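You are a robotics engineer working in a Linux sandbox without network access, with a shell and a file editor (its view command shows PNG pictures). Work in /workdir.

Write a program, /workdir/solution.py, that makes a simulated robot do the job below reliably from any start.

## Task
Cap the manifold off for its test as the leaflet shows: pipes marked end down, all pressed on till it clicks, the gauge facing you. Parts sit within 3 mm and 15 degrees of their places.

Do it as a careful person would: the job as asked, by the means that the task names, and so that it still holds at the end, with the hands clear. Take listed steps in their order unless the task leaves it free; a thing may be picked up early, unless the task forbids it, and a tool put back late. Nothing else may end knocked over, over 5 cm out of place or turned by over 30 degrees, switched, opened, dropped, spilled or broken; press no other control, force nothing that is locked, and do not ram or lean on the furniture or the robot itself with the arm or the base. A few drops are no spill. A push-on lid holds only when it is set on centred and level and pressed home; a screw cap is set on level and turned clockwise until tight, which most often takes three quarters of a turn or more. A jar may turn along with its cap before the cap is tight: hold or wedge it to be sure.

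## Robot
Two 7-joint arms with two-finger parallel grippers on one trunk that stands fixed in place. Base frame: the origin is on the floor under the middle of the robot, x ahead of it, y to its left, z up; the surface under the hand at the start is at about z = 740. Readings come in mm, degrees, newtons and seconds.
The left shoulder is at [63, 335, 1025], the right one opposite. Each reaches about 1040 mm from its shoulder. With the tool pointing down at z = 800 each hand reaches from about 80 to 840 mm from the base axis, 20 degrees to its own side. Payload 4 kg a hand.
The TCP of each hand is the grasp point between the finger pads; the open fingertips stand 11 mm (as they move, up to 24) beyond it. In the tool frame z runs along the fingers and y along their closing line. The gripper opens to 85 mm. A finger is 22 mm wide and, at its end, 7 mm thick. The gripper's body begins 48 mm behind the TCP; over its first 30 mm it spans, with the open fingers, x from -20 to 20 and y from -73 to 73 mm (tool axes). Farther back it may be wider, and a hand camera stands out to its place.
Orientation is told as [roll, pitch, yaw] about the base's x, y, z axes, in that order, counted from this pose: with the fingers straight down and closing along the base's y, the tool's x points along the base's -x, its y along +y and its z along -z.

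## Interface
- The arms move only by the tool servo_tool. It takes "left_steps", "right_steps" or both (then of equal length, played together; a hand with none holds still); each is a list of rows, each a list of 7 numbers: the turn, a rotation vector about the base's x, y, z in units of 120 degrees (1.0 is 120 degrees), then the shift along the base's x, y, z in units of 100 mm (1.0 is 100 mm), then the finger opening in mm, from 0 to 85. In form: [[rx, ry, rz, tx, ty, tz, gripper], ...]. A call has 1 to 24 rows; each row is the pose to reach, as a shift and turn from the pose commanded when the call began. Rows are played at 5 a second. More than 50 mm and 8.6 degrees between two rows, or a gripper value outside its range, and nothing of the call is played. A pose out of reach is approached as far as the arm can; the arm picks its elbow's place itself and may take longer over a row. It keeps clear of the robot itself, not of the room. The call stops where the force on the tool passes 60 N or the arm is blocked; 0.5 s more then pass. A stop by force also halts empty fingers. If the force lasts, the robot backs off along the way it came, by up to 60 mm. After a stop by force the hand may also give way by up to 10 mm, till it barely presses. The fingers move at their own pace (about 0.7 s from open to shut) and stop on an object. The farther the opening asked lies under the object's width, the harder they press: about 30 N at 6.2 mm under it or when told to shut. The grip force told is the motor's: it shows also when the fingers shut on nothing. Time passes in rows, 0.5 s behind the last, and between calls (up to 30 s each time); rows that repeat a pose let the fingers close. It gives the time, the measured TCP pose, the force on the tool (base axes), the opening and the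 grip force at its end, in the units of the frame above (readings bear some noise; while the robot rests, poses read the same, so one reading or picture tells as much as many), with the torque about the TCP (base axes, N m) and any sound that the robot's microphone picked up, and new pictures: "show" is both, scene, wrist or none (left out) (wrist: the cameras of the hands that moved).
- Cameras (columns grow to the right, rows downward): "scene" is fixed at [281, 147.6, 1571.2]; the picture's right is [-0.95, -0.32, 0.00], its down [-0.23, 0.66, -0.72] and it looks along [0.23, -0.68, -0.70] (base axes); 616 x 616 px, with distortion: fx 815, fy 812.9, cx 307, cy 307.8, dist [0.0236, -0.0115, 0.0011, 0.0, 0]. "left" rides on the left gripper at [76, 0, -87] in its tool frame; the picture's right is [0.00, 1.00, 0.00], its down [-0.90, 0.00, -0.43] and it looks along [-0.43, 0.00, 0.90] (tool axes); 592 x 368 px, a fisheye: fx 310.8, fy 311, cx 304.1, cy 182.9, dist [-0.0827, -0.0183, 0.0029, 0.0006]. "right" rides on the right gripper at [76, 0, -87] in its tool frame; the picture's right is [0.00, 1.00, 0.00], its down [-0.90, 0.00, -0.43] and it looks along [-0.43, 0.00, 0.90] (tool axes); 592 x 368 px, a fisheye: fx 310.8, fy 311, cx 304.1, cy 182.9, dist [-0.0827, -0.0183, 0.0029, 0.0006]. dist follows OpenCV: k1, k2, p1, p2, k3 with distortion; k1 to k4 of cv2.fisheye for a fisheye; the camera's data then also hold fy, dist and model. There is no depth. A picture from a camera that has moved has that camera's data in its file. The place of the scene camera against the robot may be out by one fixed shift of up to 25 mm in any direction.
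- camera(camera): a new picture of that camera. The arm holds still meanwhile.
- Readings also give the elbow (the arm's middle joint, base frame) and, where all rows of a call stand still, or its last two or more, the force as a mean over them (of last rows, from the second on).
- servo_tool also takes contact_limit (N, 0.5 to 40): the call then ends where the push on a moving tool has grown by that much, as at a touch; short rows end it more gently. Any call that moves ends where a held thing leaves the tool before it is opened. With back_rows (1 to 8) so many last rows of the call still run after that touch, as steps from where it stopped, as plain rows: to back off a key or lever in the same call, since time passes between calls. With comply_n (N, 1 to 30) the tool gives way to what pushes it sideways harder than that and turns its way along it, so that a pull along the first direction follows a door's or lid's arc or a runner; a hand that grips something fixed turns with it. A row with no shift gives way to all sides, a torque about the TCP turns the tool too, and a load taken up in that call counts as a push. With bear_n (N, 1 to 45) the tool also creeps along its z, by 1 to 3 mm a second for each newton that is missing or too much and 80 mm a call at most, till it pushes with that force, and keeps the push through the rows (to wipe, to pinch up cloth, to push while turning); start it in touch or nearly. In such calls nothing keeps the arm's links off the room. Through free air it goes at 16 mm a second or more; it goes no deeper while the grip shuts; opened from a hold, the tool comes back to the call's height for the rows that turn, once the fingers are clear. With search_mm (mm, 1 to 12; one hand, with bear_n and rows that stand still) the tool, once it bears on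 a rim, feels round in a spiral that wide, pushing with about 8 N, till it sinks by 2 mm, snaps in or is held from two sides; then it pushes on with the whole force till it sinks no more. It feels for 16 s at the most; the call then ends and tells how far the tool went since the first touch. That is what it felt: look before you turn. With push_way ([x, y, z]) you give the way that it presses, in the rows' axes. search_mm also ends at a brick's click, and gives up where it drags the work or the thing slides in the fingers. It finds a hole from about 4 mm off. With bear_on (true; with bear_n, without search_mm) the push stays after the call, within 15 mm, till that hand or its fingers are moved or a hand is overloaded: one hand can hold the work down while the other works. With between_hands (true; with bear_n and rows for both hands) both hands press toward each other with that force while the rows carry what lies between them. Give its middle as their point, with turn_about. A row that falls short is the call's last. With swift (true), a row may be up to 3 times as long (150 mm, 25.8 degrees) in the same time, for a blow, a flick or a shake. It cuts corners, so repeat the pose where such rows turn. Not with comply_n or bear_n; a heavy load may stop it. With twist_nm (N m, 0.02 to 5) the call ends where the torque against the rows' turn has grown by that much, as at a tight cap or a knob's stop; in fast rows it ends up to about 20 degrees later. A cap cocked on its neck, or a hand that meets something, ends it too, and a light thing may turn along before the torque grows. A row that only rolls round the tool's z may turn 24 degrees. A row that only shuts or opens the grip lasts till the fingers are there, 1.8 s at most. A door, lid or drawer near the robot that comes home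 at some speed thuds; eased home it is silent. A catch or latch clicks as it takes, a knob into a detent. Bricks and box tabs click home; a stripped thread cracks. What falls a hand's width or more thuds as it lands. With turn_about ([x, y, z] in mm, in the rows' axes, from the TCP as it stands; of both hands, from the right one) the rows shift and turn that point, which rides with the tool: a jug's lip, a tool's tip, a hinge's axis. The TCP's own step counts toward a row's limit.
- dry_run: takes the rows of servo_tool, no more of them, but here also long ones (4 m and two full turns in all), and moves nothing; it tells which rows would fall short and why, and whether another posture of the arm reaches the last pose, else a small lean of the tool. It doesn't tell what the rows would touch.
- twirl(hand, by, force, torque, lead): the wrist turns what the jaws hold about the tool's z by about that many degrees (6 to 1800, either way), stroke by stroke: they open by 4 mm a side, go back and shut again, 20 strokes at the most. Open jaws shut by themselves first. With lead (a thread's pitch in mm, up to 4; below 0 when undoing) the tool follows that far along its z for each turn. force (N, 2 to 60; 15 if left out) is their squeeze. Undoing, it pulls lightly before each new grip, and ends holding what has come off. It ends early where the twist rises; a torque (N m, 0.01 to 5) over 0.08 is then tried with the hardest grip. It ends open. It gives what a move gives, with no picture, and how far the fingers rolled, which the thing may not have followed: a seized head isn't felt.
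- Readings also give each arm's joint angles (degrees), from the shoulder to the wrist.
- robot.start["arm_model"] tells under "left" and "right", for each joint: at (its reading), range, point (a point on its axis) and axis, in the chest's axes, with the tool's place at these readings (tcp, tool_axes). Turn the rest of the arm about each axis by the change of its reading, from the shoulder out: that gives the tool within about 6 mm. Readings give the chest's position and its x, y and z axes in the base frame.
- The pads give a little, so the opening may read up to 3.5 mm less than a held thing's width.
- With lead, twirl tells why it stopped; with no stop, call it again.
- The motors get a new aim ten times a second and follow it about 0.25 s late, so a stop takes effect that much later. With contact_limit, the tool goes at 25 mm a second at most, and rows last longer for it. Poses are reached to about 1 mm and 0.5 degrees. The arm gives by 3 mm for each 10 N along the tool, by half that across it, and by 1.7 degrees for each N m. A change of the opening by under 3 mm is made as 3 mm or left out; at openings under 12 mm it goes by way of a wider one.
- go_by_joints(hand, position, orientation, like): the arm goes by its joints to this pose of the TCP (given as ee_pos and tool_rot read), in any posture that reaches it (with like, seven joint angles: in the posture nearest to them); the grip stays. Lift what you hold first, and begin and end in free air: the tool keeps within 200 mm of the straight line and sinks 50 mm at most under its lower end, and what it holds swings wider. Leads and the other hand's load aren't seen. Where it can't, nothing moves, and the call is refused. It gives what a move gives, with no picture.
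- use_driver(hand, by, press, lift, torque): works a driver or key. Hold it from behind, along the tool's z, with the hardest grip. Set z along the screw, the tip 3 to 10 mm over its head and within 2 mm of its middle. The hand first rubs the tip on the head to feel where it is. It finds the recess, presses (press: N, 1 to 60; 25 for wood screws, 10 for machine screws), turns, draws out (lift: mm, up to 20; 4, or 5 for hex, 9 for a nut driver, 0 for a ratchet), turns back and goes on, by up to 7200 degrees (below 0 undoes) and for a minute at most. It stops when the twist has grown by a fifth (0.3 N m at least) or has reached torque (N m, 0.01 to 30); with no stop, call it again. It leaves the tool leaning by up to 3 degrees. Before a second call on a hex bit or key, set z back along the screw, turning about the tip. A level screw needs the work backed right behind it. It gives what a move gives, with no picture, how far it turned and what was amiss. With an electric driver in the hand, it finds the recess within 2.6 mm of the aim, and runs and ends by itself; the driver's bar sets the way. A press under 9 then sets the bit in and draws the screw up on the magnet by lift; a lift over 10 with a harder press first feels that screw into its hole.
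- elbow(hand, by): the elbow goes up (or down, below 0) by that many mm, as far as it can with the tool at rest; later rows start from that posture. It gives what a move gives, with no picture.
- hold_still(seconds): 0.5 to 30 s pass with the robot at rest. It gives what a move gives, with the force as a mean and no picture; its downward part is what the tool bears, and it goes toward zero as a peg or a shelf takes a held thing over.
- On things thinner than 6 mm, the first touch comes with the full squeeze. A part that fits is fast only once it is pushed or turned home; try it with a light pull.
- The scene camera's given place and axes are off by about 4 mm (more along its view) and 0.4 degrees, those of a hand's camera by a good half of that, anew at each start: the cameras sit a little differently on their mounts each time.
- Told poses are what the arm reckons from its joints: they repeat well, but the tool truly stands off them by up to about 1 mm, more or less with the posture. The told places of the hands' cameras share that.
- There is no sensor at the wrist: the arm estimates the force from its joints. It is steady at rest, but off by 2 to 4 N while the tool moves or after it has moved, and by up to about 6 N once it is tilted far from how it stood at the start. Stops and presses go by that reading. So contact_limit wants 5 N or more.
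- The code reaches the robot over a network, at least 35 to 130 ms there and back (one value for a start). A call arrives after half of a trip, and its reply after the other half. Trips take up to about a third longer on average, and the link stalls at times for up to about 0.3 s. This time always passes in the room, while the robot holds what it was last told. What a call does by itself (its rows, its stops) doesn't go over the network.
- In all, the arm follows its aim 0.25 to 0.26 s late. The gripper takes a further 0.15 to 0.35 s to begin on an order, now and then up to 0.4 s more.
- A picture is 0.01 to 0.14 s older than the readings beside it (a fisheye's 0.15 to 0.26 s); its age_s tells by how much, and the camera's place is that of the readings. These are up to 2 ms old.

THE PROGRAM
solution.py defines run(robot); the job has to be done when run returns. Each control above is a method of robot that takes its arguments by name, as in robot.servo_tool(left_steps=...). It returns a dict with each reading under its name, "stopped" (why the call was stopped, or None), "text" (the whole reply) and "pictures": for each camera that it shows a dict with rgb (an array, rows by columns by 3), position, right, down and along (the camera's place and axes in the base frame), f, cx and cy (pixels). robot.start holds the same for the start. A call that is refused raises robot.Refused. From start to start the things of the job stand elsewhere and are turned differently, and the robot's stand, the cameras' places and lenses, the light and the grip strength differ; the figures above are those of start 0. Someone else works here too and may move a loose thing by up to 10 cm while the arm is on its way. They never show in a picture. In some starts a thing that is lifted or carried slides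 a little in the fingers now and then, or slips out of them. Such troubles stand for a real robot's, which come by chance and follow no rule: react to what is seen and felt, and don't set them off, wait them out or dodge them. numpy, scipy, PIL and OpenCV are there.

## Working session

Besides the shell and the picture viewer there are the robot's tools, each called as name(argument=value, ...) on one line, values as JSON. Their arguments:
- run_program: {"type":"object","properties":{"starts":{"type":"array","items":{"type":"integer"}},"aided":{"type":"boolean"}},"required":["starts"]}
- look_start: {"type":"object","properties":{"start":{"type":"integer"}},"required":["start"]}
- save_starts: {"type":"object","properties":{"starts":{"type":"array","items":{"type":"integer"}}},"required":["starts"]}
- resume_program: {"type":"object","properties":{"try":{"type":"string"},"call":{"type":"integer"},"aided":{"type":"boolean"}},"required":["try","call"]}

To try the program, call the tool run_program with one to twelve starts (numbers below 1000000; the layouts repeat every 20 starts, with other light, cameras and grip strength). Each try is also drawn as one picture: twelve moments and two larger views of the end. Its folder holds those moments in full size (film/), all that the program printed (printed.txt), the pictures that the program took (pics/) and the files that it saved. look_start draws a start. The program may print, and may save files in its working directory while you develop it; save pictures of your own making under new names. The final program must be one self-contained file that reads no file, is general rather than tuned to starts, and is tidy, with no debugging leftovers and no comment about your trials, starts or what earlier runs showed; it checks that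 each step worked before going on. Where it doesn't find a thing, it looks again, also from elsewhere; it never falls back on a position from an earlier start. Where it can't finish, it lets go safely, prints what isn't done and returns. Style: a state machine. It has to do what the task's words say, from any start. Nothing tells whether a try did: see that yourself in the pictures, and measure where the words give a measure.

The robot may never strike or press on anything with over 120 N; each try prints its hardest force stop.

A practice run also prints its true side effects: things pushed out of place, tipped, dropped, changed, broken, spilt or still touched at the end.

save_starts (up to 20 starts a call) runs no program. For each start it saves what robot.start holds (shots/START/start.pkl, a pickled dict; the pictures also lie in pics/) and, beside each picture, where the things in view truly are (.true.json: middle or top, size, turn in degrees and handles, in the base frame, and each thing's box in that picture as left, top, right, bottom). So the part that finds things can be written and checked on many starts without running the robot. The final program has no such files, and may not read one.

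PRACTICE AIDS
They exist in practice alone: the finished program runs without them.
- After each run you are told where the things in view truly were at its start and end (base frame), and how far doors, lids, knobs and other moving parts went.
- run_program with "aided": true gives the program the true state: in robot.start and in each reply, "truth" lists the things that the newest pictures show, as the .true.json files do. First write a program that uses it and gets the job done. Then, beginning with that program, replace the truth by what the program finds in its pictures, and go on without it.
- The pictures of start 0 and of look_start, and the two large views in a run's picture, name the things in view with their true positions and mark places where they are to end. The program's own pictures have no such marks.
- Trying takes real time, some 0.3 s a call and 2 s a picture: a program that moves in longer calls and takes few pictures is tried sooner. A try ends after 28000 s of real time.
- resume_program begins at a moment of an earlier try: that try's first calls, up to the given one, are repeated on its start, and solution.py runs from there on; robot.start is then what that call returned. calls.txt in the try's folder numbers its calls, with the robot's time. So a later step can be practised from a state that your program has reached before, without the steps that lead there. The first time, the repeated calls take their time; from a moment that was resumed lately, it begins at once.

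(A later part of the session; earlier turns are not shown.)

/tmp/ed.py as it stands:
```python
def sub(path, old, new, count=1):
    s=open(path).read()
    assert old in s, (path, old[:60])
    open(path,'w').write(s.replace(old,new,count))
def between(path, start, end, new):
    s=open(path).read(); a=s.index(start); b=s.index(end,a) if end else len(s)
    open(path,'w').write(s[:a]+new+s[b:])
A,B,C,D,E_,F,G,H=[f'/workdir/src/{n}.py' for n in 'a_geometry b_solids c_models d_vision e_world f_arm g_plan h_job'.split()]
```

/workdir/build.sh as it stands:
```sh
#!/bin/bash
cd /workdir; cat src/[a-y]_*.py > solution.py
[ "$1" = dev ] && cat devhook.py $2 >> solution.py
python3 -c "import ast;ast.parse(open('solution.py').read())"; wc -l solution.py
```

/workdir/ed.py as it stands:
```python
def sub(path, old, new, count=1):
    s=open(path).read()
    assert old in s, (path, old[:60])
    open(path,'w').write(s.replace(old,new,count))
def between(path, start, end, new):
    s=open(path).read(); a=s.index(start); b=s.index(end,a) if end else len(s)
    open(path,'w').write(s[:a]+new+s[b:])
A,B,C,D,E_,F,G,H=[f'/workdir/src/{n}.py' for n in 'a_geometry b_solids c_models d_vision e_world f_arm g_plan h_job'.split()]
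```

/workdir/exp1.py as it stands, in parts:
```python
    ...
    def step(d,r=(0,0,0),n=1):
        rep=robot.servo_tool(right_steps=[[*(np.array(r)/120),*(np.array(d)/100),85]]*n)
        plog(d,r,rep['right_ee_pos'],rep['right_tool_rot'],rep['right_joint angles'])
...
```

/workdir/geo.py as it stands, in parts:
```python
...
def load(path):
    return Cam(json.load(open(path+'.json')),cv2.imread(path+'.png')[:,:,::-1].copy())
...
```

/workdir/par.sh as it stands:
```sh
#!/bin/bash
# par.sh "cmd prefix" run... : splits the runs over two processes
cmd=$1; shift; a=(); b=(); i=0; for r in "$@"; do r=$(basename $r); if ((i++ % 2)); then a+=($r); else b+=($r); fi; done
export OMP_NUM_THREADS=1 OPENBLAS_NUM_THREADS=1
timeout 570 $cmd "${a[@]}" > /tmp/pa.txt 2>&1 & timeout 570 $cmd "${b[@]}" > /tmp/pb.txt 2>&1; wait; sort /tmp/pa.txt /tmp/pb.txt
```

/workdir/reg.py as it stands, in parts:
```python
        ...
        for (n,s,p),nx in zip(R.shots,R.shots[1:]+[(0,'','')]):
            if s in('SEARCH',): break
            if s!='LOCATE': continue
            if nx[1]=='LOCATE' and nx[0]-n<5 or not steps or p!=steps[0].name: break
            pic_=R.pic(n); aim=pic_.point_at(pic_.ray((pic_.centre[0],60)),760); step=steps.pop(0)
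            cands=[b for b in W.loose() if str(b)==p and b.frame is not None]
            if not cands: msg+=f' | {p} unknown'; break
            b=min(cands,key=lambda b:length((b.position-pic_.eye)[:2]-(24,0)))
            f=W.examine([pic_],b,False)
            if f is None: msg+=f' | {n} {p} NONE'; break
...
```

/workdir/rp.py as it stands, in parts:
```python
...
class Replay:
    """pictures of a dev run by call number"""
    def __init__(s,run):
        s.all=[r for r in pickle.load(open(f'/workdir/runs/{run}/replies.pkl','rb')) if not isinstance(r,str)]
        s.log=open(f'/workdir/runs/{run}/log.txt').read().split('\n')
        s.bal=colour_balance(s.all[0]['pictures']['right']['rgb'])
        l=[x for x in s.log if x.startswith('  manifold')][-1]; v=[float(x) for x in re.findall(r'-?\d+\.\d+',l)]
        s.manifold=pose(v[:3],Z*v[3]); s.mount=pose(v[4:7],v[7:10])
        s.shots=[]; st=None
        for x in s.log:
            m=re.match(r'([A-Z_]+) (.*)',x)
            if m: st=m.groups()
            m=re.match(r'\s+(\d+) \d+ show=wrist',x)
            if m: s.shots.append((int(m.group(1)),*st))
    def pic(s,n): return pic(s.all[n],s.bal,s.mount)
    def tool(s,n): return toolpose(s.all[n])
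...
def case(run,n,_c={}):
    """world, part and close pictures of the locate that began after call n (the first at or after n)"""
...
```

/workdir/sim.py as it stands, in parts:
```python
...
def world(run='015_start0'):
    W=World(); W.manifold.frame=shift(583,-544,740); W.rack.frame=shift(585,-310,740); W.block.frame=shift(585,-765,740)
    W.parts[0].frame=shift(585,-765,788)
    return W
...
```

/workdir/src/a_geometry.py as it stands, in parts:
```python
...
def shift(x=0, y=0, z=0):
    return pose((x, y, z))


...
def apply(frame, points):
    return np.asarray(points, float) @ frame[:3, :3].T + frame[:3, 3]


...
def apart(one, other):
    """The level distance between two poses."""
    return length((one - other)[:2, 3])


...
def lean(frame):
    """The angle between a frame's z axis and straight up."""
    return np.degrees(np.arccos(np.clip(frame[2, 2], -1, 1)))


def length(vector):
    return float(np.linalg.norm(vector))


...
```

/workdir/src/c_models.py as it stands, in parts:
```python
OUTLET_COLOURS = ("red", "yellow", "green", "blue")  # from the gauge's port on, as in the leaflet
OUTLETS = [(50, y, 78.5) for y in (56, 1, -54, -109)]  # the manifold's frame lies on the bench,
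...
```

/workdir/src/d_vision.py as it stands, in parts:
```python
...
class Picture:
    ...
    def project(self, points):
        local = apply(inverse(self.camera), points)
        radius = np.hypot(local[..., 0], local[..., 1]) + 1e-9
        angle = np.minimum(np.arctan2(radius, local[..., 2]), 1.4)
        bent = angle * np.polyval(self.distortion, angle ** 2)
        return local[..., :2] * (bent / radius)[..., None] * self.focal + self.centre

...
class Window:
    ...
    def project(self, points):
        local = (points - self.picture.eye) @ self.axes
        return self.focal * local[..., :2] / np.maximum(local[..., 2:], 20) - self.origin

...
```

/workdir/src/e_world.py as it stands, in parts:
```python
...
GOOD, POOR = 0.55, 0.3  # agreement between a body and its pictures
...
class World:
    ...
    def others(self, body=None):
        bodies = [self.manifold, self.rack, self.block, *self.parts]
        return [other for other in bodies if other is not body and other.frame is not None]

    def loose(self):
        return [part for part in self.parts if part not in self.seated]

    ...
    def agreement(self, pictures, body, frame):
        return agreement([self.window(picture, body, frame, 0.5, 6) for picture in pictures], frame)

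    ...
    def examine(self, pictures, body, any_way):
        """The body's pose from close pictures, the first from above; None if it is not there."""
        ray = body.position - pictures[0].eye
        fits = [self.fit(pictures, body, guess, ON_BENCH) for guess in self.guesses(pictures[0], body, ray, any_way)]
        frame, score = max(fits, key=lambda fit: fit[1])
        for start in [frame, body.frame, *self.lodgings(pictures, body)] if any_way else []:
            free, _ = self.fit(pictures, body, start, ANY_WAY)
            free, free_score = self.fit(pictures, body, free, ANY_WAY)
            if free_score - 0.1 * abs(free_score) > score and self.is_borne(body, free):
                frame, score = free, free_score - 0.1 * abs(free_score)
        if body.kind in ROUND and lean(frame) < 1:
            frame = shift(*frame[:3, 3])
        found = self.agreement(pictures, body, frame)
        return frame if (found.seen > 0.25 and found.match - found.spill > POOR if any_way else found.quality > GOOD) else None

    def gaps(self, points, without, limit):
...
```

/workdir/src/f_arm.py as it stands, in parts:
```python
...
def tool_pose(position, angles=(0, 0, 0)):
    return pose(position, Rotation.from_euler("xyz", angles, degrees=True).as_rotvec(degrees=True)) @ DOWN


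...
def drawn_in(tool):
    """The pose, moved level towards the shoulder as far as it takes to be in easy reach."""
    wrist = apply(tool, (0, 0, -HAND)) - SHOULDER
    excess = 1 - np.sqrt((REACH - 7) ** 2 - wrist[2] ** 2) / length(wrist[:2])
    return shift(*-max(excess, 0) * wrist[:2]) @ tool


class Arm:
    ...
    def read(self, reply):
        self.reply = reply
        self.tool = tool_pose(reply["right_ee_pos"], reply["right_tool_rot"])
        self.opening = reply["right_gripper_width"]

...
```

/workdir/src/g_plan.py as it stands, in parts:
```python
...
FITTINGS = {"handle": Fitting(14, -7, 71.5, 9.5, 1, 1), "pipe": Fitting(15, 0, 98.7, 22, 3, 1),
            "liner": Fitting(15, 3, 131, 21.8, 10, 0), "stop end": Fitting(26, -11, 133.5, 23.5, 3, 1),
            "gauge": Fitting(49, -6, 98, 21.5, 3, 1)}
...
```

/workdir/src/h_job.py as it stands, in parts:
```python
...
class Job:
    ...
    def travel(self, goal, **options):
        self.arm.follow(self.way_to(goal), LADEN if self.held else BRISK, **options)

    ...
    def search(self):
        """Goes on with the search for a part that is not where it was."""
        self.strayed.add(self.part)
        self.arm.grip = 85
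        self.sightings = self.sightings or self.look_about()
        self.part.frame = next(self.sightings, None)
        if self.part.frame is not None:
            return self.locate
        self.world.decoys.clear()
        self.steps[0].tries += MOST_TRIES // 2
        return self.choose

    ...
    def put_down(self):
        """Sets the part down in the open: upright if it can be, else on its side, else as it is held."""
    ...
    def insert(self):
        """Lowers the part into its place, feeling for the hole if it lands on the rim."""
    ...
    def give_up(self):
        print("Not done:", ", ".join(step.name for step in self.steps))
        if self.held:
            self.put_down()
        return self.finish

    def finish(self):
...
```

```bash
cd /workdir; cat > /tmp/ev2.py <<'E'
import sys; sys.path.insert(0,'/workdir')
from rp import *
import os
for run in sys.argv[1:]:
    if not os.path.exists(f'/workdir/runs/{run}/worlds.pkl'): continue
    Ws=pickle.load(open(f'/workdir/runs/{run}/worlds.pkl','rb')); seen=[]
    for k in sorted(Ws):
        b,i=Ws[k]
        if b[3+i][2] is None: continue
        p0=b[3+i][2][:3,3]
        if any(length(p0-s)<10 and j==i for j,s in seen): continue
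        seen.append((i,p0))
        W,part,P,tr=case(run,k)
        if len(P)<2: continue
        kn=[o.position for o in W.others(part) if o.kind==part.kind]
        tr=[t for t in tr if not any(length(t[0]-q)<6 for q in kn)]
        near=[t for t in tr if length((t[0]-p0)[:2])<60]
        if not near and len(seen)%3: continue
        t0=time.time(); f=W.examine(P,part,True); dt=time.time()-t0
        near=min(tr,key=lambda t:length((t[0]-(p0 if f is None else f[:3,3]))[:2])) if tr else None
        a=None if f is None else W.agreement(P,part,f)
        e=near and round(length(near[0]-(p0 if f is None else f[:3,3])),1)
        print('TRUE ' if e is not None and e<8 else 'other',part,run[4:],k,p0.round(),'->',None if f is None else (f[:3,3].round(0).tolist(),round(lean(f)),np.round([a.seen,a.match,a.spill],2).tolist()),'err',e,flush=True)
E
./par.sh "python3 /tmp/ev2.py" runs/016_* runs/013_start1 runs/014_start1 runs/015_*
```

```text
TRUE  blue handle start1 35 [ 582. -653.  770.] -> ([583.0, -653.0, 812.0], 1, [1.0, 0.89, 0.0]) err 0.9
TRUE  blue handle start14 37 [ 583. -652.  770.] -> ([525.0, -653.0, 749.0], 5, [0.74, 0.91, 0.0]) err 1.7
TRUE  blue handle start14 45 [ 525. -653.  749.] -> ([525.0, -654.0, 750.0], 0, [0.97, 0.91, 0.0]) err 1.1
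TRUE  blue handle start3 36 [ 583. -652.  770.] -> ([583.0, -653.0, 813.0], 1, [1.0, 0.9, 0.0]) err 0.6
TRUE  blue handle start5 37 [ 549. -656.  770.] -> ([501.0, -659.0, 750.0], 4, [0.95, 0.92, 0.0]) err 0.8
TRUE  blue handle start5 45 [ 501. -659.  750.] -> ([501.0, -659.0, 750.0], 0, [1.0, 0.92, 0.0]) err 0.7
TRUE  blue handle start8 40 [ 353. -484.  765.] -> ([354.0, -484.0, 750.0], 0, [1.0, 0.9, 0.0]) err 0.5
TRUE  blue pipe start1 285 [ 457. -664.  781.] -> ([485.0, -663.0, 748.0], 90, [1.0, 0.98, 0.0]) err 0.7
TRUE  blue pipe start1 313 [ 431. -724.  782.] -> ([430.0, -724.0, 783.0], 0, [1.0, 0.97, 0.0]) err 0.8
TRUE  blue pipe start3 253 [ 631. -599.  770.] -> ([607.0, -539.0, 798.0], 83, [0.43, 0.95, 0.0]) err 0.7
TRUE  blue pipe start3 261 [ 607. -539.  798.] -> ([607.0, -539.0, 798.0], 83, [0.75, 0.97, 0.0]) err 1.1
TRUE  blue pipe start3 281 [ 432. -635.  748.] -> ([432.0, -640.0, 748.0], 90, [1.0, 0.98, 0.0]) err 0.6
TRUE  blue pipe start3 302 [ 431. -634.  782.] -> ([432.0, -634.0, 783.0], 0, [1.0, 0.96, 0.0]) err 0.8
TRUE  blue pipe start5 339 [ 457. -633.  790.] -> ([480.0, -634.0, 748.0], 90, [1.0, 0.99, 0.01]) err 0.8
TRUE  blue pipe start8 542 [ 632. -654.  770.] -> ([671.0, -631.0, 748.0], 90, [0.82, 0.98, 0.04]) err 1.5
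TRUE  blue pipe start8 550 [ 671. -631.  748.] -> ([671.0, -631.0, 748.0], 90, [0.85, 0.99, 0.06]) err 1.5
TRUE  green handle start1 67 [ 645. -579.  752.] -> ([645.0, -579.0, 753.0], 90, [0.75, 0.96, 0.03]) err 0.2
TRUE  green handle start14 118 [ 353. -633.  750.] -> ([353.0, -632.0, 750.0], 180, [1.0, 0.87, 0.0]) err 1.7
TRUE  green handle start14 98 [ 444. -635.  750.] -> ([443.0, -635.0, 750.0], 180, [1.0, 0.86, 0.0]) err 1.2
TRUE  green handle start3 60 [ 574. -622.  770.] -> ([516.0, -633.0, 746.0], 93, [0.89, 0.79, 0.0]) err 0.9
TRUE  green handle start3 68 [ 516. -633.  746.] -> ([516.0, -633.0, 747.0], 90, [1.0, 0.9, 0.01]) err 0.3
TRUE  green handle start3 89 [ 354. -574.  747.] -> ([354.0, -574.0, 747.0], 90, [1.0, 0.87, 0.01]) err 0.5
TRUE  green handle start5 107 [ 486. -651.  749.] -> ([486.0, -651.0, 750.0], 0, [1.0, 0.86, 0.0]) err 0.9
TRUE  green handle start5 82 [ 457. -665.  750.] -> ([457.0, -665.0, 750.0], 0, [1.0, 0.87, 0.0]) err 0.3
TRUE  green handle start8 112 [ 450. -601.  750.] -> ([450.0, -601.0, 750.0], 0, [1.0, 0.87, 0.0]) err 0.3
TRUE  green handle start8 76 [ 353. -484.  750.] -> ([353.0, -485.0, 750.0], 0, [1.0, 0.84, 0.0]) err 0.9
TRUE  green pipe start1 356 [ 504. -386.  747.] -> ([506.0, -388.0, 748.0], 90, [1.0, 0.96, 0.0]) err 0.6
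TRUE  green pipe start1 377 [ 457. -664.  783.] -> ([457.0, -665.0, 783.0], 0, [1.0, 0.92, 0.0]) err 1.0
TRUE  green pipe start3 344 [ 688. -529.  751.] -> ([689.0, -528.0, 748.0], 90, [1.0, 0.97, 0.06]) err 3.5
TRUE  green pipe start3 366 [ 431. -633.  747.] -> ([431.0, -633.0, 748.0], 90, [1.0, 0.96, 0.0]) err 1.0
TRUE  green pipe start3 387 [ 432. -633.  783.] -> ([432.0, -633.0, 783.0], 0, [1.0, 0.92, 0.0]) err 0.9
TRUE  green pipe start5 401 [ 458. -634.  794.] -> ([455.0, -634.0, 783.0], 0, [1.0, 0.93, 0.0]) err 0.9
TRUE  green pipe start8 577 [ 354. -485.  798.] -> ([353.0, -485.0, 783.0], 0, [1.0, 0.83, 0.0]) err 0.7
TRUE  liner start1 510 [ 548. -332.  767.] -> ([559.0, -330.0, 761.0], 85, [1.0, 0.72, 0.0]) err 2.1
TRUE  liner start1 623 [ 611. -334.  758.] -> ([611.0, -334.0, 758.0], 0, [1.0, 0.76, 0.0]) err 0.8
TRUE  liner start1 639 [ 617. -413.  770.] -> ([595.0, -367.0, 751.0], 6, [0.93, 0.67, 0.03]) err 0.8
TRUE  liner start1 647 [ 595. -369.  751.] -> ([596.0, -367.0, 752.0], 0, [0.98, 0.71, 0.01]) err 0.8
TRUE  liner start1 679 [ 581. -457.  770.] -> ([538.0, -487.0, 747.0], 94, [0.83, 0.51, 0.0]) err 0.9
TRUE  liner start1 687 [ 526. -488.  753.] -> ([539.0, -486.0, 747.0], 85, [0.76, 0.58, 0.0]) err 0.3
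TRUE  liner start1 823 [ 569. -453.  793.] -> ([541.0, -491.0, 747.0], 96, [0.82, 0.51, 0.0]) err 1.0
TRUE  liner start3 573 [ 581. -376.  756.] -> ([574.0, -377.0, 750.0], 78, [0.74, 0.57, 0.02]) err 1.6
TRUE  liner start3 589 [ 561. -377.  754.] -> ([574.0, -378.0, 750.0], 73, [0.77, 0.57, 0.02]) err 0.9
TRUE  liner start3 878 [ 531. -375.  770.] -> ([507.0, -333.0, 757.0], 3, [1.0, 0.76, 0.0]) err 0.8
TRUE  liner start3 886 [ 507. -333.  757.] -> ([508.0, -334.0, 757.0], 2, [1.0, 0.8, 0.0]) err 0.8
TRUE  liner start3 923 [ 653. -389.  770.] -> ([665.0, -329.0, 760.0], 72, [0.95, 0.68, 0.0]) err 1.3
TRUE  liner start3 931 [ 653. -329.  766.] -> ([664.0, -330.0, 761.0], 85, [1.0, 0.7, 0.0]) err 1.9
TRUE  liner start5 719 [ 457. -633.  752.] -> ([457.0, -633.0, 752.0], 0, [1.0, 0.67, 0.01]) err 1.1
TRUE  liner start5 825 [ 479. -596.  752.] -> ([480.0, -596.0, 752.0], 0, [1.0, 0.64, 0.01]) err 0.7
TRUE  liner start5 868 [ 505. -334.  770.] -> ([507.0, -334.0, 758.0], 0, [1.0, 0.77, 0.0]) err 0.6
TRUE  liner start8 787 [ 637. -532.  872.] -> ([627.0, -528.0, 755.0], 77, [0.38, 0.85, 0.0]) err 2.8
TRUE  liner start8 831 [ 571. -467.  794.] -> ([627.0, -528.0, 754.0], 75, [0.52, 0.89, 0.0]) err 1.9
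TRUE  liner start8 882 [ 616. -391.  770.] -> ([610.0, -333.0, 757.0], 2, [1.0, 0.78, 0.0]) err 0.7
TRUE  liner start8 897 [ 610. -385.  750.] -> ([612.0, -335.0, 757.0], 9, [1.0, 0.79, 0.0]) err 1.9
TRUE  liner start8 905 [ 610. -333.  757.] -> ([611.0, -334.0, 758.0], 0, [1.0, 0.78, 0.0]) err 0.9
TRUE  liner start8 951 [ 637. -520.  760.] -> ([627.0, -528.0, 753.0], 85, [0.47, 0.77, 0.0]) err 1.6
TRUE  liner start8 960 [ 581. -455.  806.] -> ([627.0, -528.0, 754.0], 72, [0.61, 0.82, 0.0]) err 1.7
TRUE  red handle start1 237 [ 442. -653.  770.] -> ([413.0, -692.0, 750.0], 0, [1.0, 0.93, 0.0]) err 0.5
TRUE  red handle start1 245 [ 413. -692.  750.] -> ([413.0, -692.0, 750.0], 0, [1.0, 0.92, 0.0]) err 0.6
TRUE  red handle start3 216 [ 504. -554.  749.] -> ([503.0, -554.0, 750.0], 0, [1.0, 0.93, 0.0]) err 0.5
TRUE  red handle start5 273 [ 377. -609.  750.] -> ([377.0, -609.0, 750.0], 0, [1.0, 0.92, 0.0]) err 0.9
TRUE  red handle start5 292 [ 536. -515.  770.] -> ([485.0, -544.0, 750.0], 3, [0.9, 0.92, 0.0]) err 0.8
TRUE  red handle start5 300 [ 485. -544.  750.] -> ([485.0, -544.0, 750.0], 0, [1.0, 0.93, 0.0]) err 0.6
TRUE  red handle start8 384 [ 395. -631.  750.] -> ([395.0, -631.0, 750.0], 0, [1.0, 0.91, 0.0]) err 0.5
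TRUE  red handle start8 401 [ 583. -488.  770.] -> ([531.0, -513.0, 747.0], 99, [0.82, 0.93, 0.01]) err 1.3
TRUE  red handle start8 409 [ 531. -513.  747.] -> ([531.0, -513.0, 747.0], 90, [0.98, 0.94, 0.0]) err 1.5
TRUE  red handle start8 430 [ 379. -605.  747.] -> ([378.0, -605.0, 747.0], 90, [1.0, 0.94, 0.01]) err 1.0
TRUE  red pipe start1 457 [ 633. -488.  770.] -> ([622.0, -453.0, 789.0], 0, [0.69, 0.93, 0.03]) err 0.6
TRUE  red pipe start1 471 [ 623. -453.  787.] -> ([623.0, -453.0, 789.0], 0, [0.87, 0.95, 0.0]) err 0.7
TRUE  red pipe start3 506 [ 432. -633.  781.] -> ([432.0, -634.0, 783.0], 0, [1.0, 0.96, 0.0]) err 0.8
TRUE  red pipe start5 524 [ 583. -351.  770.] -> ([558.0, -222.0, 750.0], 87, [0.94, 0.91, 0.0]) err 1.2
TRUE  red pipe start5 532 [ 558. -222.  750.] -> ([558.0, -222.0, 748.0], 90, [1.0, 0.91, 0.0]) err 1.7
TRUE  red pipe start5 553 [ 457. -634.  783.] -> ([454.0, -634.0, 783.0], 0, [1.0, 0.97, 0.0]) err 0.5
TRUE  red pipe start8 688 [ 608. -418.  770.] -> ([586.0, -387.0, 783.0], 0, [0.86, 0.85, 0.11]) err 6.4
TRUE  red pipe start8 714 [ 457. -664.  750.] -> ([450.0, -659.0, 748.0], 90, [1.0, 0.98, 0.0]) err 1.4
TRUE  red pipe start8 738 [ 457. -664.  783.] -> ([456.0, -664.0, 783.0], 0, [1.0, 0.96, 0.0]) err 0.6
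TRUE  stop end start1 1011 [ 537. -579.  755.] -> ([536.0, -579.0, 753.0], 90, [0.93, 0.87, 0.03]) err 3.3
TRUE  stop end start1 1034 [ 457. -634.  768.] -> ([451.0, -638.0, 755.0], 0, [1.0, 0.92, 0.06]) err 0.9
TRUE  stop end start1 1049 [ 451. -638.  755.] -> ([452.0, -638.0, 755.0], 0, [1.0, 0.94, 0.07]) err 0.8
TRUE  stop end start1 1271 [ 633. -543.  770.] -> ([607.0, -568.0, 759.0], 90, [0.48, 0.95, 0.04]) err 0.4
TRUE  stop end start1 1279 [ 607. -566.  757.] -> ([607.0, -568.0, 759.0], 90, [0.49, 0.93, 0.04]) err 0.5
TRUE  stop end start1 1299 [ 467. -466.  770.] -> ([419.0, -436.0, 752.0], 89, [0.97, 0.94, 0.0]) err 0.9
TRUE  stop end start1 1307 [ 419. -436.  752.] -> ([419.0, -437.0, 753.0], 90, [1.0, 0.83, 0.01]) err 0.2
TRUE  stop end start1 1328 [ 432. -544.  754.] -> ([431.0, -544.0, 755.0], 0, [1.0, 0.94, 0.0]) err 0.9
TRUE  stop end start3 1054 [ 650. -574.  761.] -> ([650.0, -575.0, 761.0], 0, [0.82, 0.88, 0.01]) err 1.3
TRUE  stop end start3 1100 [ 302. -349.  753.] -> ([302.0, -349.0, 753.0], 90, [1.0, 0.94, 0.0]) err 0.5
TRUE  stop end start3 1122 [ 433. -634.  755.] -> ([434.0, -634.0, 755.0], 0, [1.0, 0.64, 0.01]) err 1.0
TRUE  stop end start3 1328 [ 427. -483.  770.] -> ([379.0, -482.0, 754.0], 1, [0.95, 0.94, 0.0]) err 0.6
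TRUE  stop end start3 1336 [ 379. -482.  754.] -> ([379.0, -482.0, 755.0], 0, [1.0, 0.96, 0.0]) err 0.8
TRUE  stop end start5 1079 [ 450. -529.  753.] -> ([450.0, -529.0, 753.0], 90, [1.0, 0.95, 0.02]) err 1.2
TRUE  stop end start5 1101 [ 431. -484.  755.] -> ([430.0, -485.0, 755.0], 0, [1.0, 0.96, 0.01]) err 1.1
TRUE  stop end start5 1134 [ 533. -420.  770.] -> ([503.0, -398.0, 755.0], 0, [1.0, 0.95, 0.01]) err 0.8
TRUE  stop end start8 1063 [ 435. -494.  753.] -> ([436.0, -493.0, 753.0], 90, [1.0, 0.73, 0.0]) err 0.4
TRUE  stop end start8 1083 [ 458. -664.  755.] -> ([458.0, -665.0, 755.0], 0, [1.0, 0.95, 0.0]) err 0.7
TRUE  stop end start8 1124 [ 468. -624.  753.] -> ([468.0, -623.0, 755.0], 180, [1.0, 0.62, 0.0]) err 1.0
TRUE  stop end start8 1147 [ 457. -545.  754.] -> ([457.0, -545.0, 753.0], 90, [1.0, 0.94, 0.0]) err 0.1
TRUE  stop end start8 1166 [ 431. -515.  755.] -> ([430.0, -514.0, 755.0], 0, [1.0, 0.95, 0.0]) err 1.0
TRUE  stop end start8 1194 [ 537. -659.  753.] -> ([536.0, -659.0, 753.0], 90, [0.83, 0.86, 0.0]) err 0.8
TRUE  stop end start8 1219 [ 464. -725.  752.] -> ([464.0, -725.0, 753.0], 90, [1.0, 0.86, 0.0]) err 0.9
TRUE  stop end start8 1269 [ 496. -407.  755.] -> ([496.0, -407.0, 755.0], 0, [1.0, 0.96, 0.01]) err 0.9
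TRUE  stop end start8 1314 [ 525. -425.  770.] -> ([495.0, -408.0, 755.0], 0, [1.0, 0.94, 0.01]) err 0.7
TRUE  yellow handle start1 104 [ 490. -582.  751.] -> ([491.0, -582.0, 750.0], 180, [0.89, 0.85, 0.02]) err 1.0
TRUE  yellow handle start3 167 [ 500. -594.  770.] -> ([461.0, -620.0, 750.0], 0, [0.99, 0.9, 0.0]) err 0.3
TRUE  yellow handle start3 175 [ 461. -620.  750.] -> ([461.0, -620.0, 750.0], 0, [1.0, 0.89, 0.01]) err 0.4
TRUE  yellow handle start5 132 [ 464. -607.  750.] -> ([464.0, -608.0, 750.0], 0, [1.0, 0.92, 0.01]) err 0.6
TRUE  yellow pipe start1 419 [ 460. -664.  792.] -> ([461.0, -664.0, 783.0], 0, [1.0, 0.9, 0.0]) err 0.5
TRUE  yellow pipe start3 436 [ 665. -318.  762.] -> ([663.0, -304.0, 788.0], 29, [0.98, 0.87, 0.1]) err 0.7
TRUE  yellow pipe start3 454 [ 432. -634.  783.] -> ([432.0, -634.0, 783.0], 0, [0.97, 0.9, 0.0]) err 0.9
TRUE  yellow pipe start5 433 [ 652. -388.  770.] -> ([636.0, -332.0, 762.0], 91, [0.92, 0.95, 0.01]) err 0.8
TRUE  yellow pipe start5 441 [ 636. -331.  762.] -> ([636.0, -332.0, 762.0], 90, [0.98, 0.97, 0.02]) err 0.7
TRUE  yellow pipe start8 609 [ 633. -543.  770.] -> ([630.0, -521.0, 789.0], 0, [0.55, 0.86, 0.01]) err 1.3
TRUE  yellow pipe start8 631 [ 457. -665.  749.] -> ([455.0, -668.0, 748.0], 90, [1.0, 0.95, 0.01]) err 0.6
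TRUE  yellow pipe start8 656 [ 458. -664.  783.] -> ([456.0, -664.0, 783.0], 0, [1.0, 0.87, 0.0]) err 0.7
other blue pipe start14 412 [ 457. -634.  782.] -> ([456.0, -630.0, 783.0], 0, [1.0, 0.96, 0.01]) err None
other gauge start1 1533 [ 513. -715.  752.] -> ([513.0, -714.0, 752.0], 90, [1.0, 0.97, 0.19]) err None
other gauge start14 1413 [ 554. -399.  849.] -> None err None
other gauge start14 1463 [ 405. -512.  784.] -> ([405.0, -512.0, 782.0], 0, [1.0, 0.79, 0.01]) err None
other gauge start3 1371 [ 583. -646.  770.] -> None err None
other gauge start5 1181 [ 458. -768.  752.] -> ([457.0, -770.0, 752.0], 90, [1.0, 0.6, 0.06]) err None
other gauge start8 1382 [ 610. -642.  823.] -> ([610.0, -642.0, 823.0], 100, [0.67, 0.89, 0.38]) err None
other green handle start14 79 [ 583. -596.  770.] -> None err 146.2
other green handle start8 93 [ 583. -598.  770.] -> None err 134.7
other liner start1 844 [ 633. -488.  770.] -> None err 100.9
other liner start1 859 [ 628. -502.  854.] -> None err 23.1
other liner start1 886 [ 459. -665.  748.] -> None err 22.9
other liner start1 923 [ 316. -513.  748.] -> None err 211.7
other liner start1 952 [ 325. -386.  748.] -> None err 241.0
other liner start14 636 [ 633. -652.  770.] -> ([683.0, -680.0, 748.0], 97, [0.91, 0.54, 0.03]) err None
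other liner start14 677 [ 611. -378.  756.] -> ([620.0, -413.0, 753.0], 85, [0.75, 0.64, 0.0]) err None
other liner start14 770 [ 618. -518.  770.] -> ([696.0, -493.0, 748.0], 79, [0.64, 0.56, 0.02]) err None
other liner start14 816 [ 579. -466.  799.] -> None err None
other liner start3 1009 [ 556. -264.  750.] -> None err 115.6
other liner start3 674 [ 490. -241.  752.] -> None err 162.6
other liner start3 707 [ 572. -456.  799.] -> None err 93.9
other liner start5 586 [ 632. -654.  770.] -> None err 101.0
other liner start5 745 [ 621. -668.  860.] -> None err 23.2
other liner start5 766 [ 633. -653.  917.] -> None err 232.9
other liner start5 804 [ 580. -454.  801.] -> None err 180.4
other liner start8 1006 [ 610. -386.  748.] -> None err 122.2
other red handle start14 352 [ 428. -702.  750.] -> ([428.0, -703.0, 750.0], 0, [1.0, 0.92, 0.0]) err None
other red pipe start14 560 [ 535. -513.  752.] -> ([536.0, -512.0, 748.0], 90, [0.75, 0.94, 0.08]) err None
other red pipe start3 486 [ 634. -489.  770.] -> ([611.0, -463.0, 778.0], 33, [0.44, 0.95, 0.01]) err 8.3
other stop end start1 1100 [ 633. -597.  770.] -> None err 103.9
other stop end start1 1215 [ 685. -578.  753.] -> None err 133.2
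other stop end start1 1349 [ 633. -488.  876.] -> None err 42.2
other stop end start1 1429 [649.  63. 755.] -> None err 555.7
other stop end start14 1091 [ 498. -464.  770.] -> ([465.0, -431.0, 755.0], 0, [1.0, 0.95, 0.01]) err None
other stop end start14 1140 [ 618. -518.  753.] -> ([618.0, -518.0, 752.0], 6, [0.58, 0.72, 0.05]) err None
other stop end start14 1329 [648.  63. 755.] -> None err None
other stop end start3 1083 [ 578. -549.  770.] -> None err 341.3
other stop end start3 1159 [ 632. -544.  770.] -> None err 103.9
other stop end start3 1278 [ 697. -486.  753.] -> None err 148.5
other stop end start5 1015 [510. 218. 753.] -> None err 791.1
other stop end start5 904 [ 630. -654.  770.] -> None err 98.9
other yellow handle start1 125 [ 354. -635.  750.] -> ([354.0, -635.0, 750.0], 180, [1.0, 0.85, 0.0]) err None
other yellow handle start14 251 [ 582. -542.  770.] -> ([497.0, -508.0, 757.0], 81, [0.57, 0.9, 0.19]) err None
other yellow handle start5 149 [ 583. -543.  770.] -> None err 43.0
other yellow handle start5 177 [ 367. -564.  747.] -> ([369.0, -563.0, 747.0], 90, [1.0, 0.68, 0.22]) err 225.1
other yellow handle start8 146 [ 583. -543.  770.] -> None err 42.9
other yellow handle start8 161 [ 542. -233.  747.] -> None err 319.5
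other yellow handle start8 331 [ 536. -523.  747.] -> None err 83.6
other yellow pipe start14 507 [ 638. -489.  770.] -> ([647.0, -417.0, 787.0], 1, [0.54, 0.91, 0.02]) err None
other yellow pipe start3 421 [ 654. -362.  770.] -> None err 60.6
```

```bash
cd /workdir; python3 - <<'E'
from ed import *
sub(E_,'''        return frame if (found.seen > 0.25 and found.match - found.spill > POOR if any_way else found.quality > GOOD) else None
''','''        is_there = found.seen > 0.25 and found.match - 3 * found.spill > POOR if any_way else found.quality > GOOD
        return frame if is_there else None
''')
E
cat > /tmp/li.py <<'E'
import sys; sys.path.insert(0,'/workdir')
from rp import *
import os
tiles=[]
def val(p,home):
    ring=[(-6*np.cos(a),6*np.sin(a),11.5) for a in np.linspace(-1.5,1.5,13)]
    c,r=p.project(apply(home,ring)).round().astype(int).T
    col=p.rgb[r.clip(0,367),c.clip(0,591)]
    return np.median(col.min(1)/(col.max(1)+1)),c,r
for run in sorted(os.listdir('/workdir/runs')):
    if run[:3] not in('016','017') or not os.path.exists(f'/workdir/runs/{run}/replies.pkl'): continue
    R=Replay(run); out=[]
    for n,s,p in R.shots:
        if s=='PRESS' and p=='liner':
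            P=R.pic(n); t=R.tool(n)
            homes=[R.manifold@shift(*o[:2],131) for o in OUTLETS]
            i=int(np.argmin([apart(h,t) for h in homes]))
            v,c,r=val(P,homes[i]); nb=round(float(val(P,homes[i-1])[0]),2) if i else None
            out.append((n,OUTLET_COLOURS[i][0],round(float(v),2),nb))
            a=np.clip(P.rgb,0,255).astype(np.uint8)[...,::-1].copy(); m=(int(c.mean()),int(r.mean()))
            a=cv2.resize(a[m[1]-25:m[1]+45,m[0]-35:m[0]+35],None,fx=1.5,fy=1.5)
            for x,y in zip(c,r): cv2.circle(a,(int((x-m[0]+35.5)*1.5),int((y-m[1]+25.5)*1.5)),0,(255,0,255))
            cv2.putText(a,f'{v:.2f}',(2,12),0,.4,(0,255,0)); tiles.append(a)
    print(run,out)
tiles+=[0*tiles[0]]*(-len(tiles)%12)
cv2.imwrite('/workdir/v/li.png',np.vstack([np.hstack(tiles[i:i+12]) for i in range(0,len(tiles),12)]))
E
python3 /tmp/li.py
```

```text
016_start1 [(669, 'g', 0.97, 0.0)]
016_start14 []
016_start3 [(912, 'y', 0.98, 0.0)]
016_start5 [(851, 'g', 0.97, 0.97), (855, 'g', 0.97, 0.97), (858, 'g', 0.96, 0.97), (893, 'r', 0.98, None)]
016_start8 [(932, 'y', 0.95, 0.0)]
017_start15 [(183, 'b', 0.97, 0.0), (200, 'g', 0.96, 0.0), (217, 'y', 0.97, 0.0), (234, 'r', 0.97, None)]
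017_start17 [(164, 'b', 0.95, 0.0)]
017_start18 [(194, 'b', 0.97, 0.0)]
017_start19 [(176, 'b', 0.97, 0.0)]
017_start22 [(173, 'b', 0.97, 0.0), (190, 'g', 0.95, 0.0), (207, 'y', 0.96, 0.0), (223, 'r', 0.96, None)]
017_start23 []
017_start26 [(275, 'b', 0.98, 0.0), (292, 'g', 0.98, 0.0), (309, 'y', 0.97, 0.0), (327, 'r', 0.98, None)]
017_start28 [(197, 'b', 0.98, 0.0), (216, 'g', 0.98, 0.0), (234, 'y', 0.98, 0.0), (252, 'r', 0.98, None)]
017_start31 [(170, 'b', 0.95, 0.0), (185, 'g', 0.94, 0.0)]
017_start34 []
```

View /workdir/v/li.png

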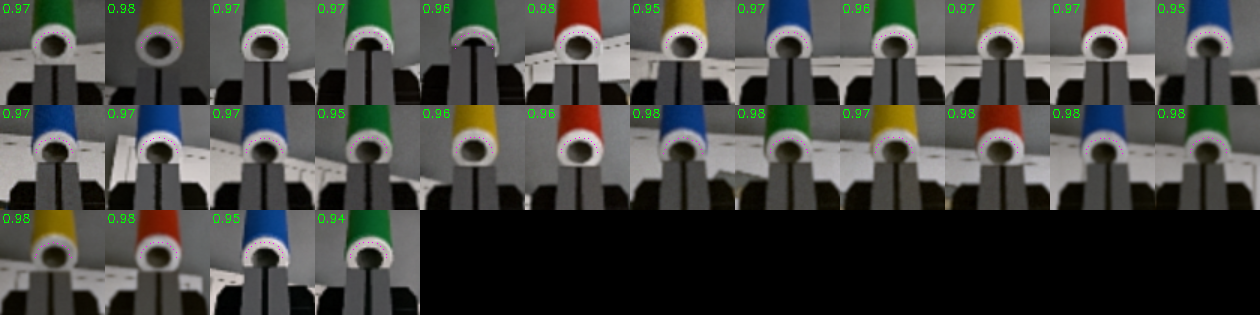

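```bash
cd /workdir; python3 - <<'E'
from ed import *
sub(H,'''            self.put_down()
        return self.finish
''','''            self.put_down()
        return self.finish if self.surveyed else None
''')
sub(H,'''        self.arm.grip = 85
        self.travel(drawn_in(tool_pose((*self.arm.aim[:2, 3], self.world.bench + 300))))
''','''        self.arm.grip = 85
        self.travel(drawn_in(shift(z=self.world.bench + 300 - self.arm.aim[2, 3]) @ self.arm.aim))
''')
s=open('reg.py').read()
s=s.replace('''            if s in('SEARCH',): break
            if s!='LOCATE': continue
            if nx[1]=='LOCATE' and nx[0]-n<5 or not steps or p!=steps[0].name: break
''','''            if s in('SEARCH',): break
            if s!='LOCATE': continue
            if not steps or p!=steps[0].name: continue
            if nx[1]=='LOCATE':
                msg+=f' | {p} relocated'; step=steps.pop(0); b=[b for b in W.loose() if str(b)==p][0]
                if 'handle' not in p: break
                b.frame=W.manifold.frame@shift(*step.place[:2],FITTINGS[b.kind].home); W.seated.append(b); continue
''')
open('reg.py','w').write(s)
E
./par.sh "python3 reg.py all" $(ls -d runs/015_* runs/017_*)
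```

```text
015_start0 views 4 t 7 rack [ 585. -310.  740.] bad [] | n 17 q ((0.76), blue pipe) err (1.9, gauge)
015_start10 views 4 t 7 rack [ 583. -310.  740.] bad [] | n 17 q ((0.76), blue pipe) err (1.6, gauge)
015_start12 views 5 t 8 rack [ 583. -311.  740.] bad [] | yellow handle relocated | n 17 q ((0.68), blue pipe) err (2, gauge)
015_start13 views 4 t 7 rack [ 587. -310.  740.] bad [] | n 1 q ((0.96), blue handle) err (0.8, blue handle)
015_start16 views 4 t 6 rack [ 585. -311.  740.] bad [] | green handle relocated | n 17 q ((0.82), liner) err (2.7, gauge)
015_start2 views 4 t 7 rack [ 585. -310.  740.] bad [] | n 4 q ((0.94), green handle) err (1.1, red handle)
015_start4 views 5 t 8 rack [ 588. -310.  741.] bad [] | yellow handle relocated | n 17 q ((0.69), blue pipe) err (2.2, stop end)
015_start5 views 5 t 8 rack [ 585. -311.  740.] bad [] | green handle relocated | yellow handle relocated | n 17 q ((0.79), liner) err (10.5, gauge)
015_start7 views 4 t 6 rack [ 584. -310.  740.] bad [] | green handle relocated | n 17 q ((0.73), blue pipe) err (1.4, gauge)
015_start9 views 4 t 6 rack [ 585. -311.  740.] bad [] | n 17 q ((0.73), blue pipe) err (1.9, gauge)
017_start15 views 5 t 7 rack [ 585. -309.  740.] bad [] | stop end relocated | n 16 q ((0.78), red pipe) err (1.3, liner)
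017_start17 views 4 t 6 rack [ 586. -311.  741.] bad [] | liner relocated | n 10 q ((0.83), blue pipe) err (1.5, liner)
017_start18 views 4 t 6 rack [ 584. -310.  740.] bad [] | liner relocated | n 10 q ((0.79), liner) err (0.9, green handle)
017_start19 views 5 t 7 rack [ 582. -309.  740.] bad [] | yellow handle relocated | liner relocated | n 10 q ((0.76), red pipe) err (0.9, liner)
017_start22 views 4 t 6 rack [ 585. -311.  740.] bad [] | n 17 q ((0.81), liner) err (1.3, gauge)
017_start23 views 5 t 7 rack [ 584. -310.  740.] bad [] | yellow pipe relocated | n 7 q ((0.78), blue pipe) err (0.6, yellow handle)
017_start26 views 5 t 7 rack [ 585. -310.  741.] bad [] | yellow handle relocated | n 17 q ((0.81), green pipe) err (5.8, stop end)
017_start28 views 4 t 6 rack [ 586. -310.  741.] bad [] | green handle relocated | stop end relocated | n 16 q ((0.78), blue pipe) err (1.8, stop end)
017_start31 views 4 t 6 rack [ 585. -311.  740.] bad [] | liner relocated | n 11 q ((0.79), green pipe) err (1, liner)
017_start34 views 5 t 7 rack [ 586. -311.  740.] bad [] | yellow pipe relocated | n 7 q ((0.75), green pipe) err (1.5, yellow handle)
```

```bash
cd /workdir; grep -A12 "LOCATE gauge" runs/015_start5/log.txt | cut -c1-170 | head -30; ./build.sh dev
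```

```text
LOCATE gauge
    328 13 show=wrist [627.8, -770.9, 871.0] [0.0, -0.1, 0.1] F [0.0, -0.0, 1.0] w 65.5 t 670.1  
  agree examine [1.0, 0.8, 0.0] [575.0, -767.7, 788.0]
  at [575.0, -767.7, 788.0] lean 0.0 hd -2.0 q 0.8
GRASP gauge
    329 7 show=wrist [575.8, -767.4, 859.7] [-0.2, 0.1, -1.8] F [0.0, -0.0, 2.0] w 65.5 t 672.7  
  agree grasp [0.99, 0.98, 0.0] [574.7, -767.7, 788.0]
    330 4  [575.5, -767.6, 853.3] [-0.2, 0.1, -0.8] F [-0.0, -0.0, 1.0] w 65.5 t 674.1  
    331 4  [575.1, -768.0, 854.3] [0.1, -0.1, -1.1] F [0.0, -0.0, 0.0] w 65.5 t 675.5  
    332 4  [574.0, -767.4, 853.1] [0.1, -0.1, -1.1] F [0.0, 0.0, 1.0] w 65.5 t 676.8  
    333 13 contact_limit=8 [574.4, -767.5, 803.5] [0.1, 0.0, -1.1] F [2.0, 0.0, 1.0] w 65.5 t 680.0  
    334 2  [574.8, -767.3, 803.9] [-0.1, 0.3, -1.1] F [2.0, -0.0, 1.0] w 49.1 t 682.0  
  in hand [-0.0, 0.0, 15.9]
--
LOCATE gauge
    350 7 show=wrist [647.6, -435.0, 917.2] [0.1, -0.1, 0.1] F [-0.0, 0.0, 1.0] w 84.8 t 740.3  
    351 8 show=wrist [552.5, -434.5, 909.7] [0.1, -0.1, 0.0] F [0.0, -0.0, -0.0] w 84.8 t 742.5  
    352 17 show=wrist [595.9, -477.9, 917.0] [0.1, 0.0, 89.8] F [0.0, 1.0, 1.0] w 84.8 t 746.5  
    353 17 show=wrist [638.7, -434.8, 916.8] [-0.3, -0.2, 180.0] F [-0.0, -0.0, -1.0] w 84.8 t 750.6  
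  agree examine [0.32, 0.75, 0.03] [627.6, -431.0, 783.4]
  at [540.4, -396.0, 752.0] lean 90.0 hd -179.0 q -0.04
  cpu 2.9
LOCATE gauge
    354 19  [602.9, -405.0, 878.8] [0.1, 0.0, 38.9] F [1.0, -1.0, -1.0] w 84.8 t 757.6  
    355 9 show=wrist [593.2, -396.2, 849.1] [0.0, -0.2, -0.1] F [1.0, -1.0, -0.0] w 84.8 t 759.9  
    356 8 show=wrist [497.9, -395.8, 834.9] [0.0, -0.2, -0.1] F [2.0, 0.0, 0.0] w 84.8 t 762.1  
    357 17 show=wrist [541.0, -439.3, 846.7] [0.1, 0.0, 90.0] F [-0.0, -1.0, 0.0] w 84.8 t 766.2  
    358 17 show=wrist [583.7, -395.9, 846.7] [0.1, -0.2, 179.8] F [0.0, -0.0, -1.0] w 84.8 t 770.2  
  agree examine [0.25, 0.65, 0.1] [612.1, -439.4, 790.0]
  cpu 3.2
1630 solution.py
```

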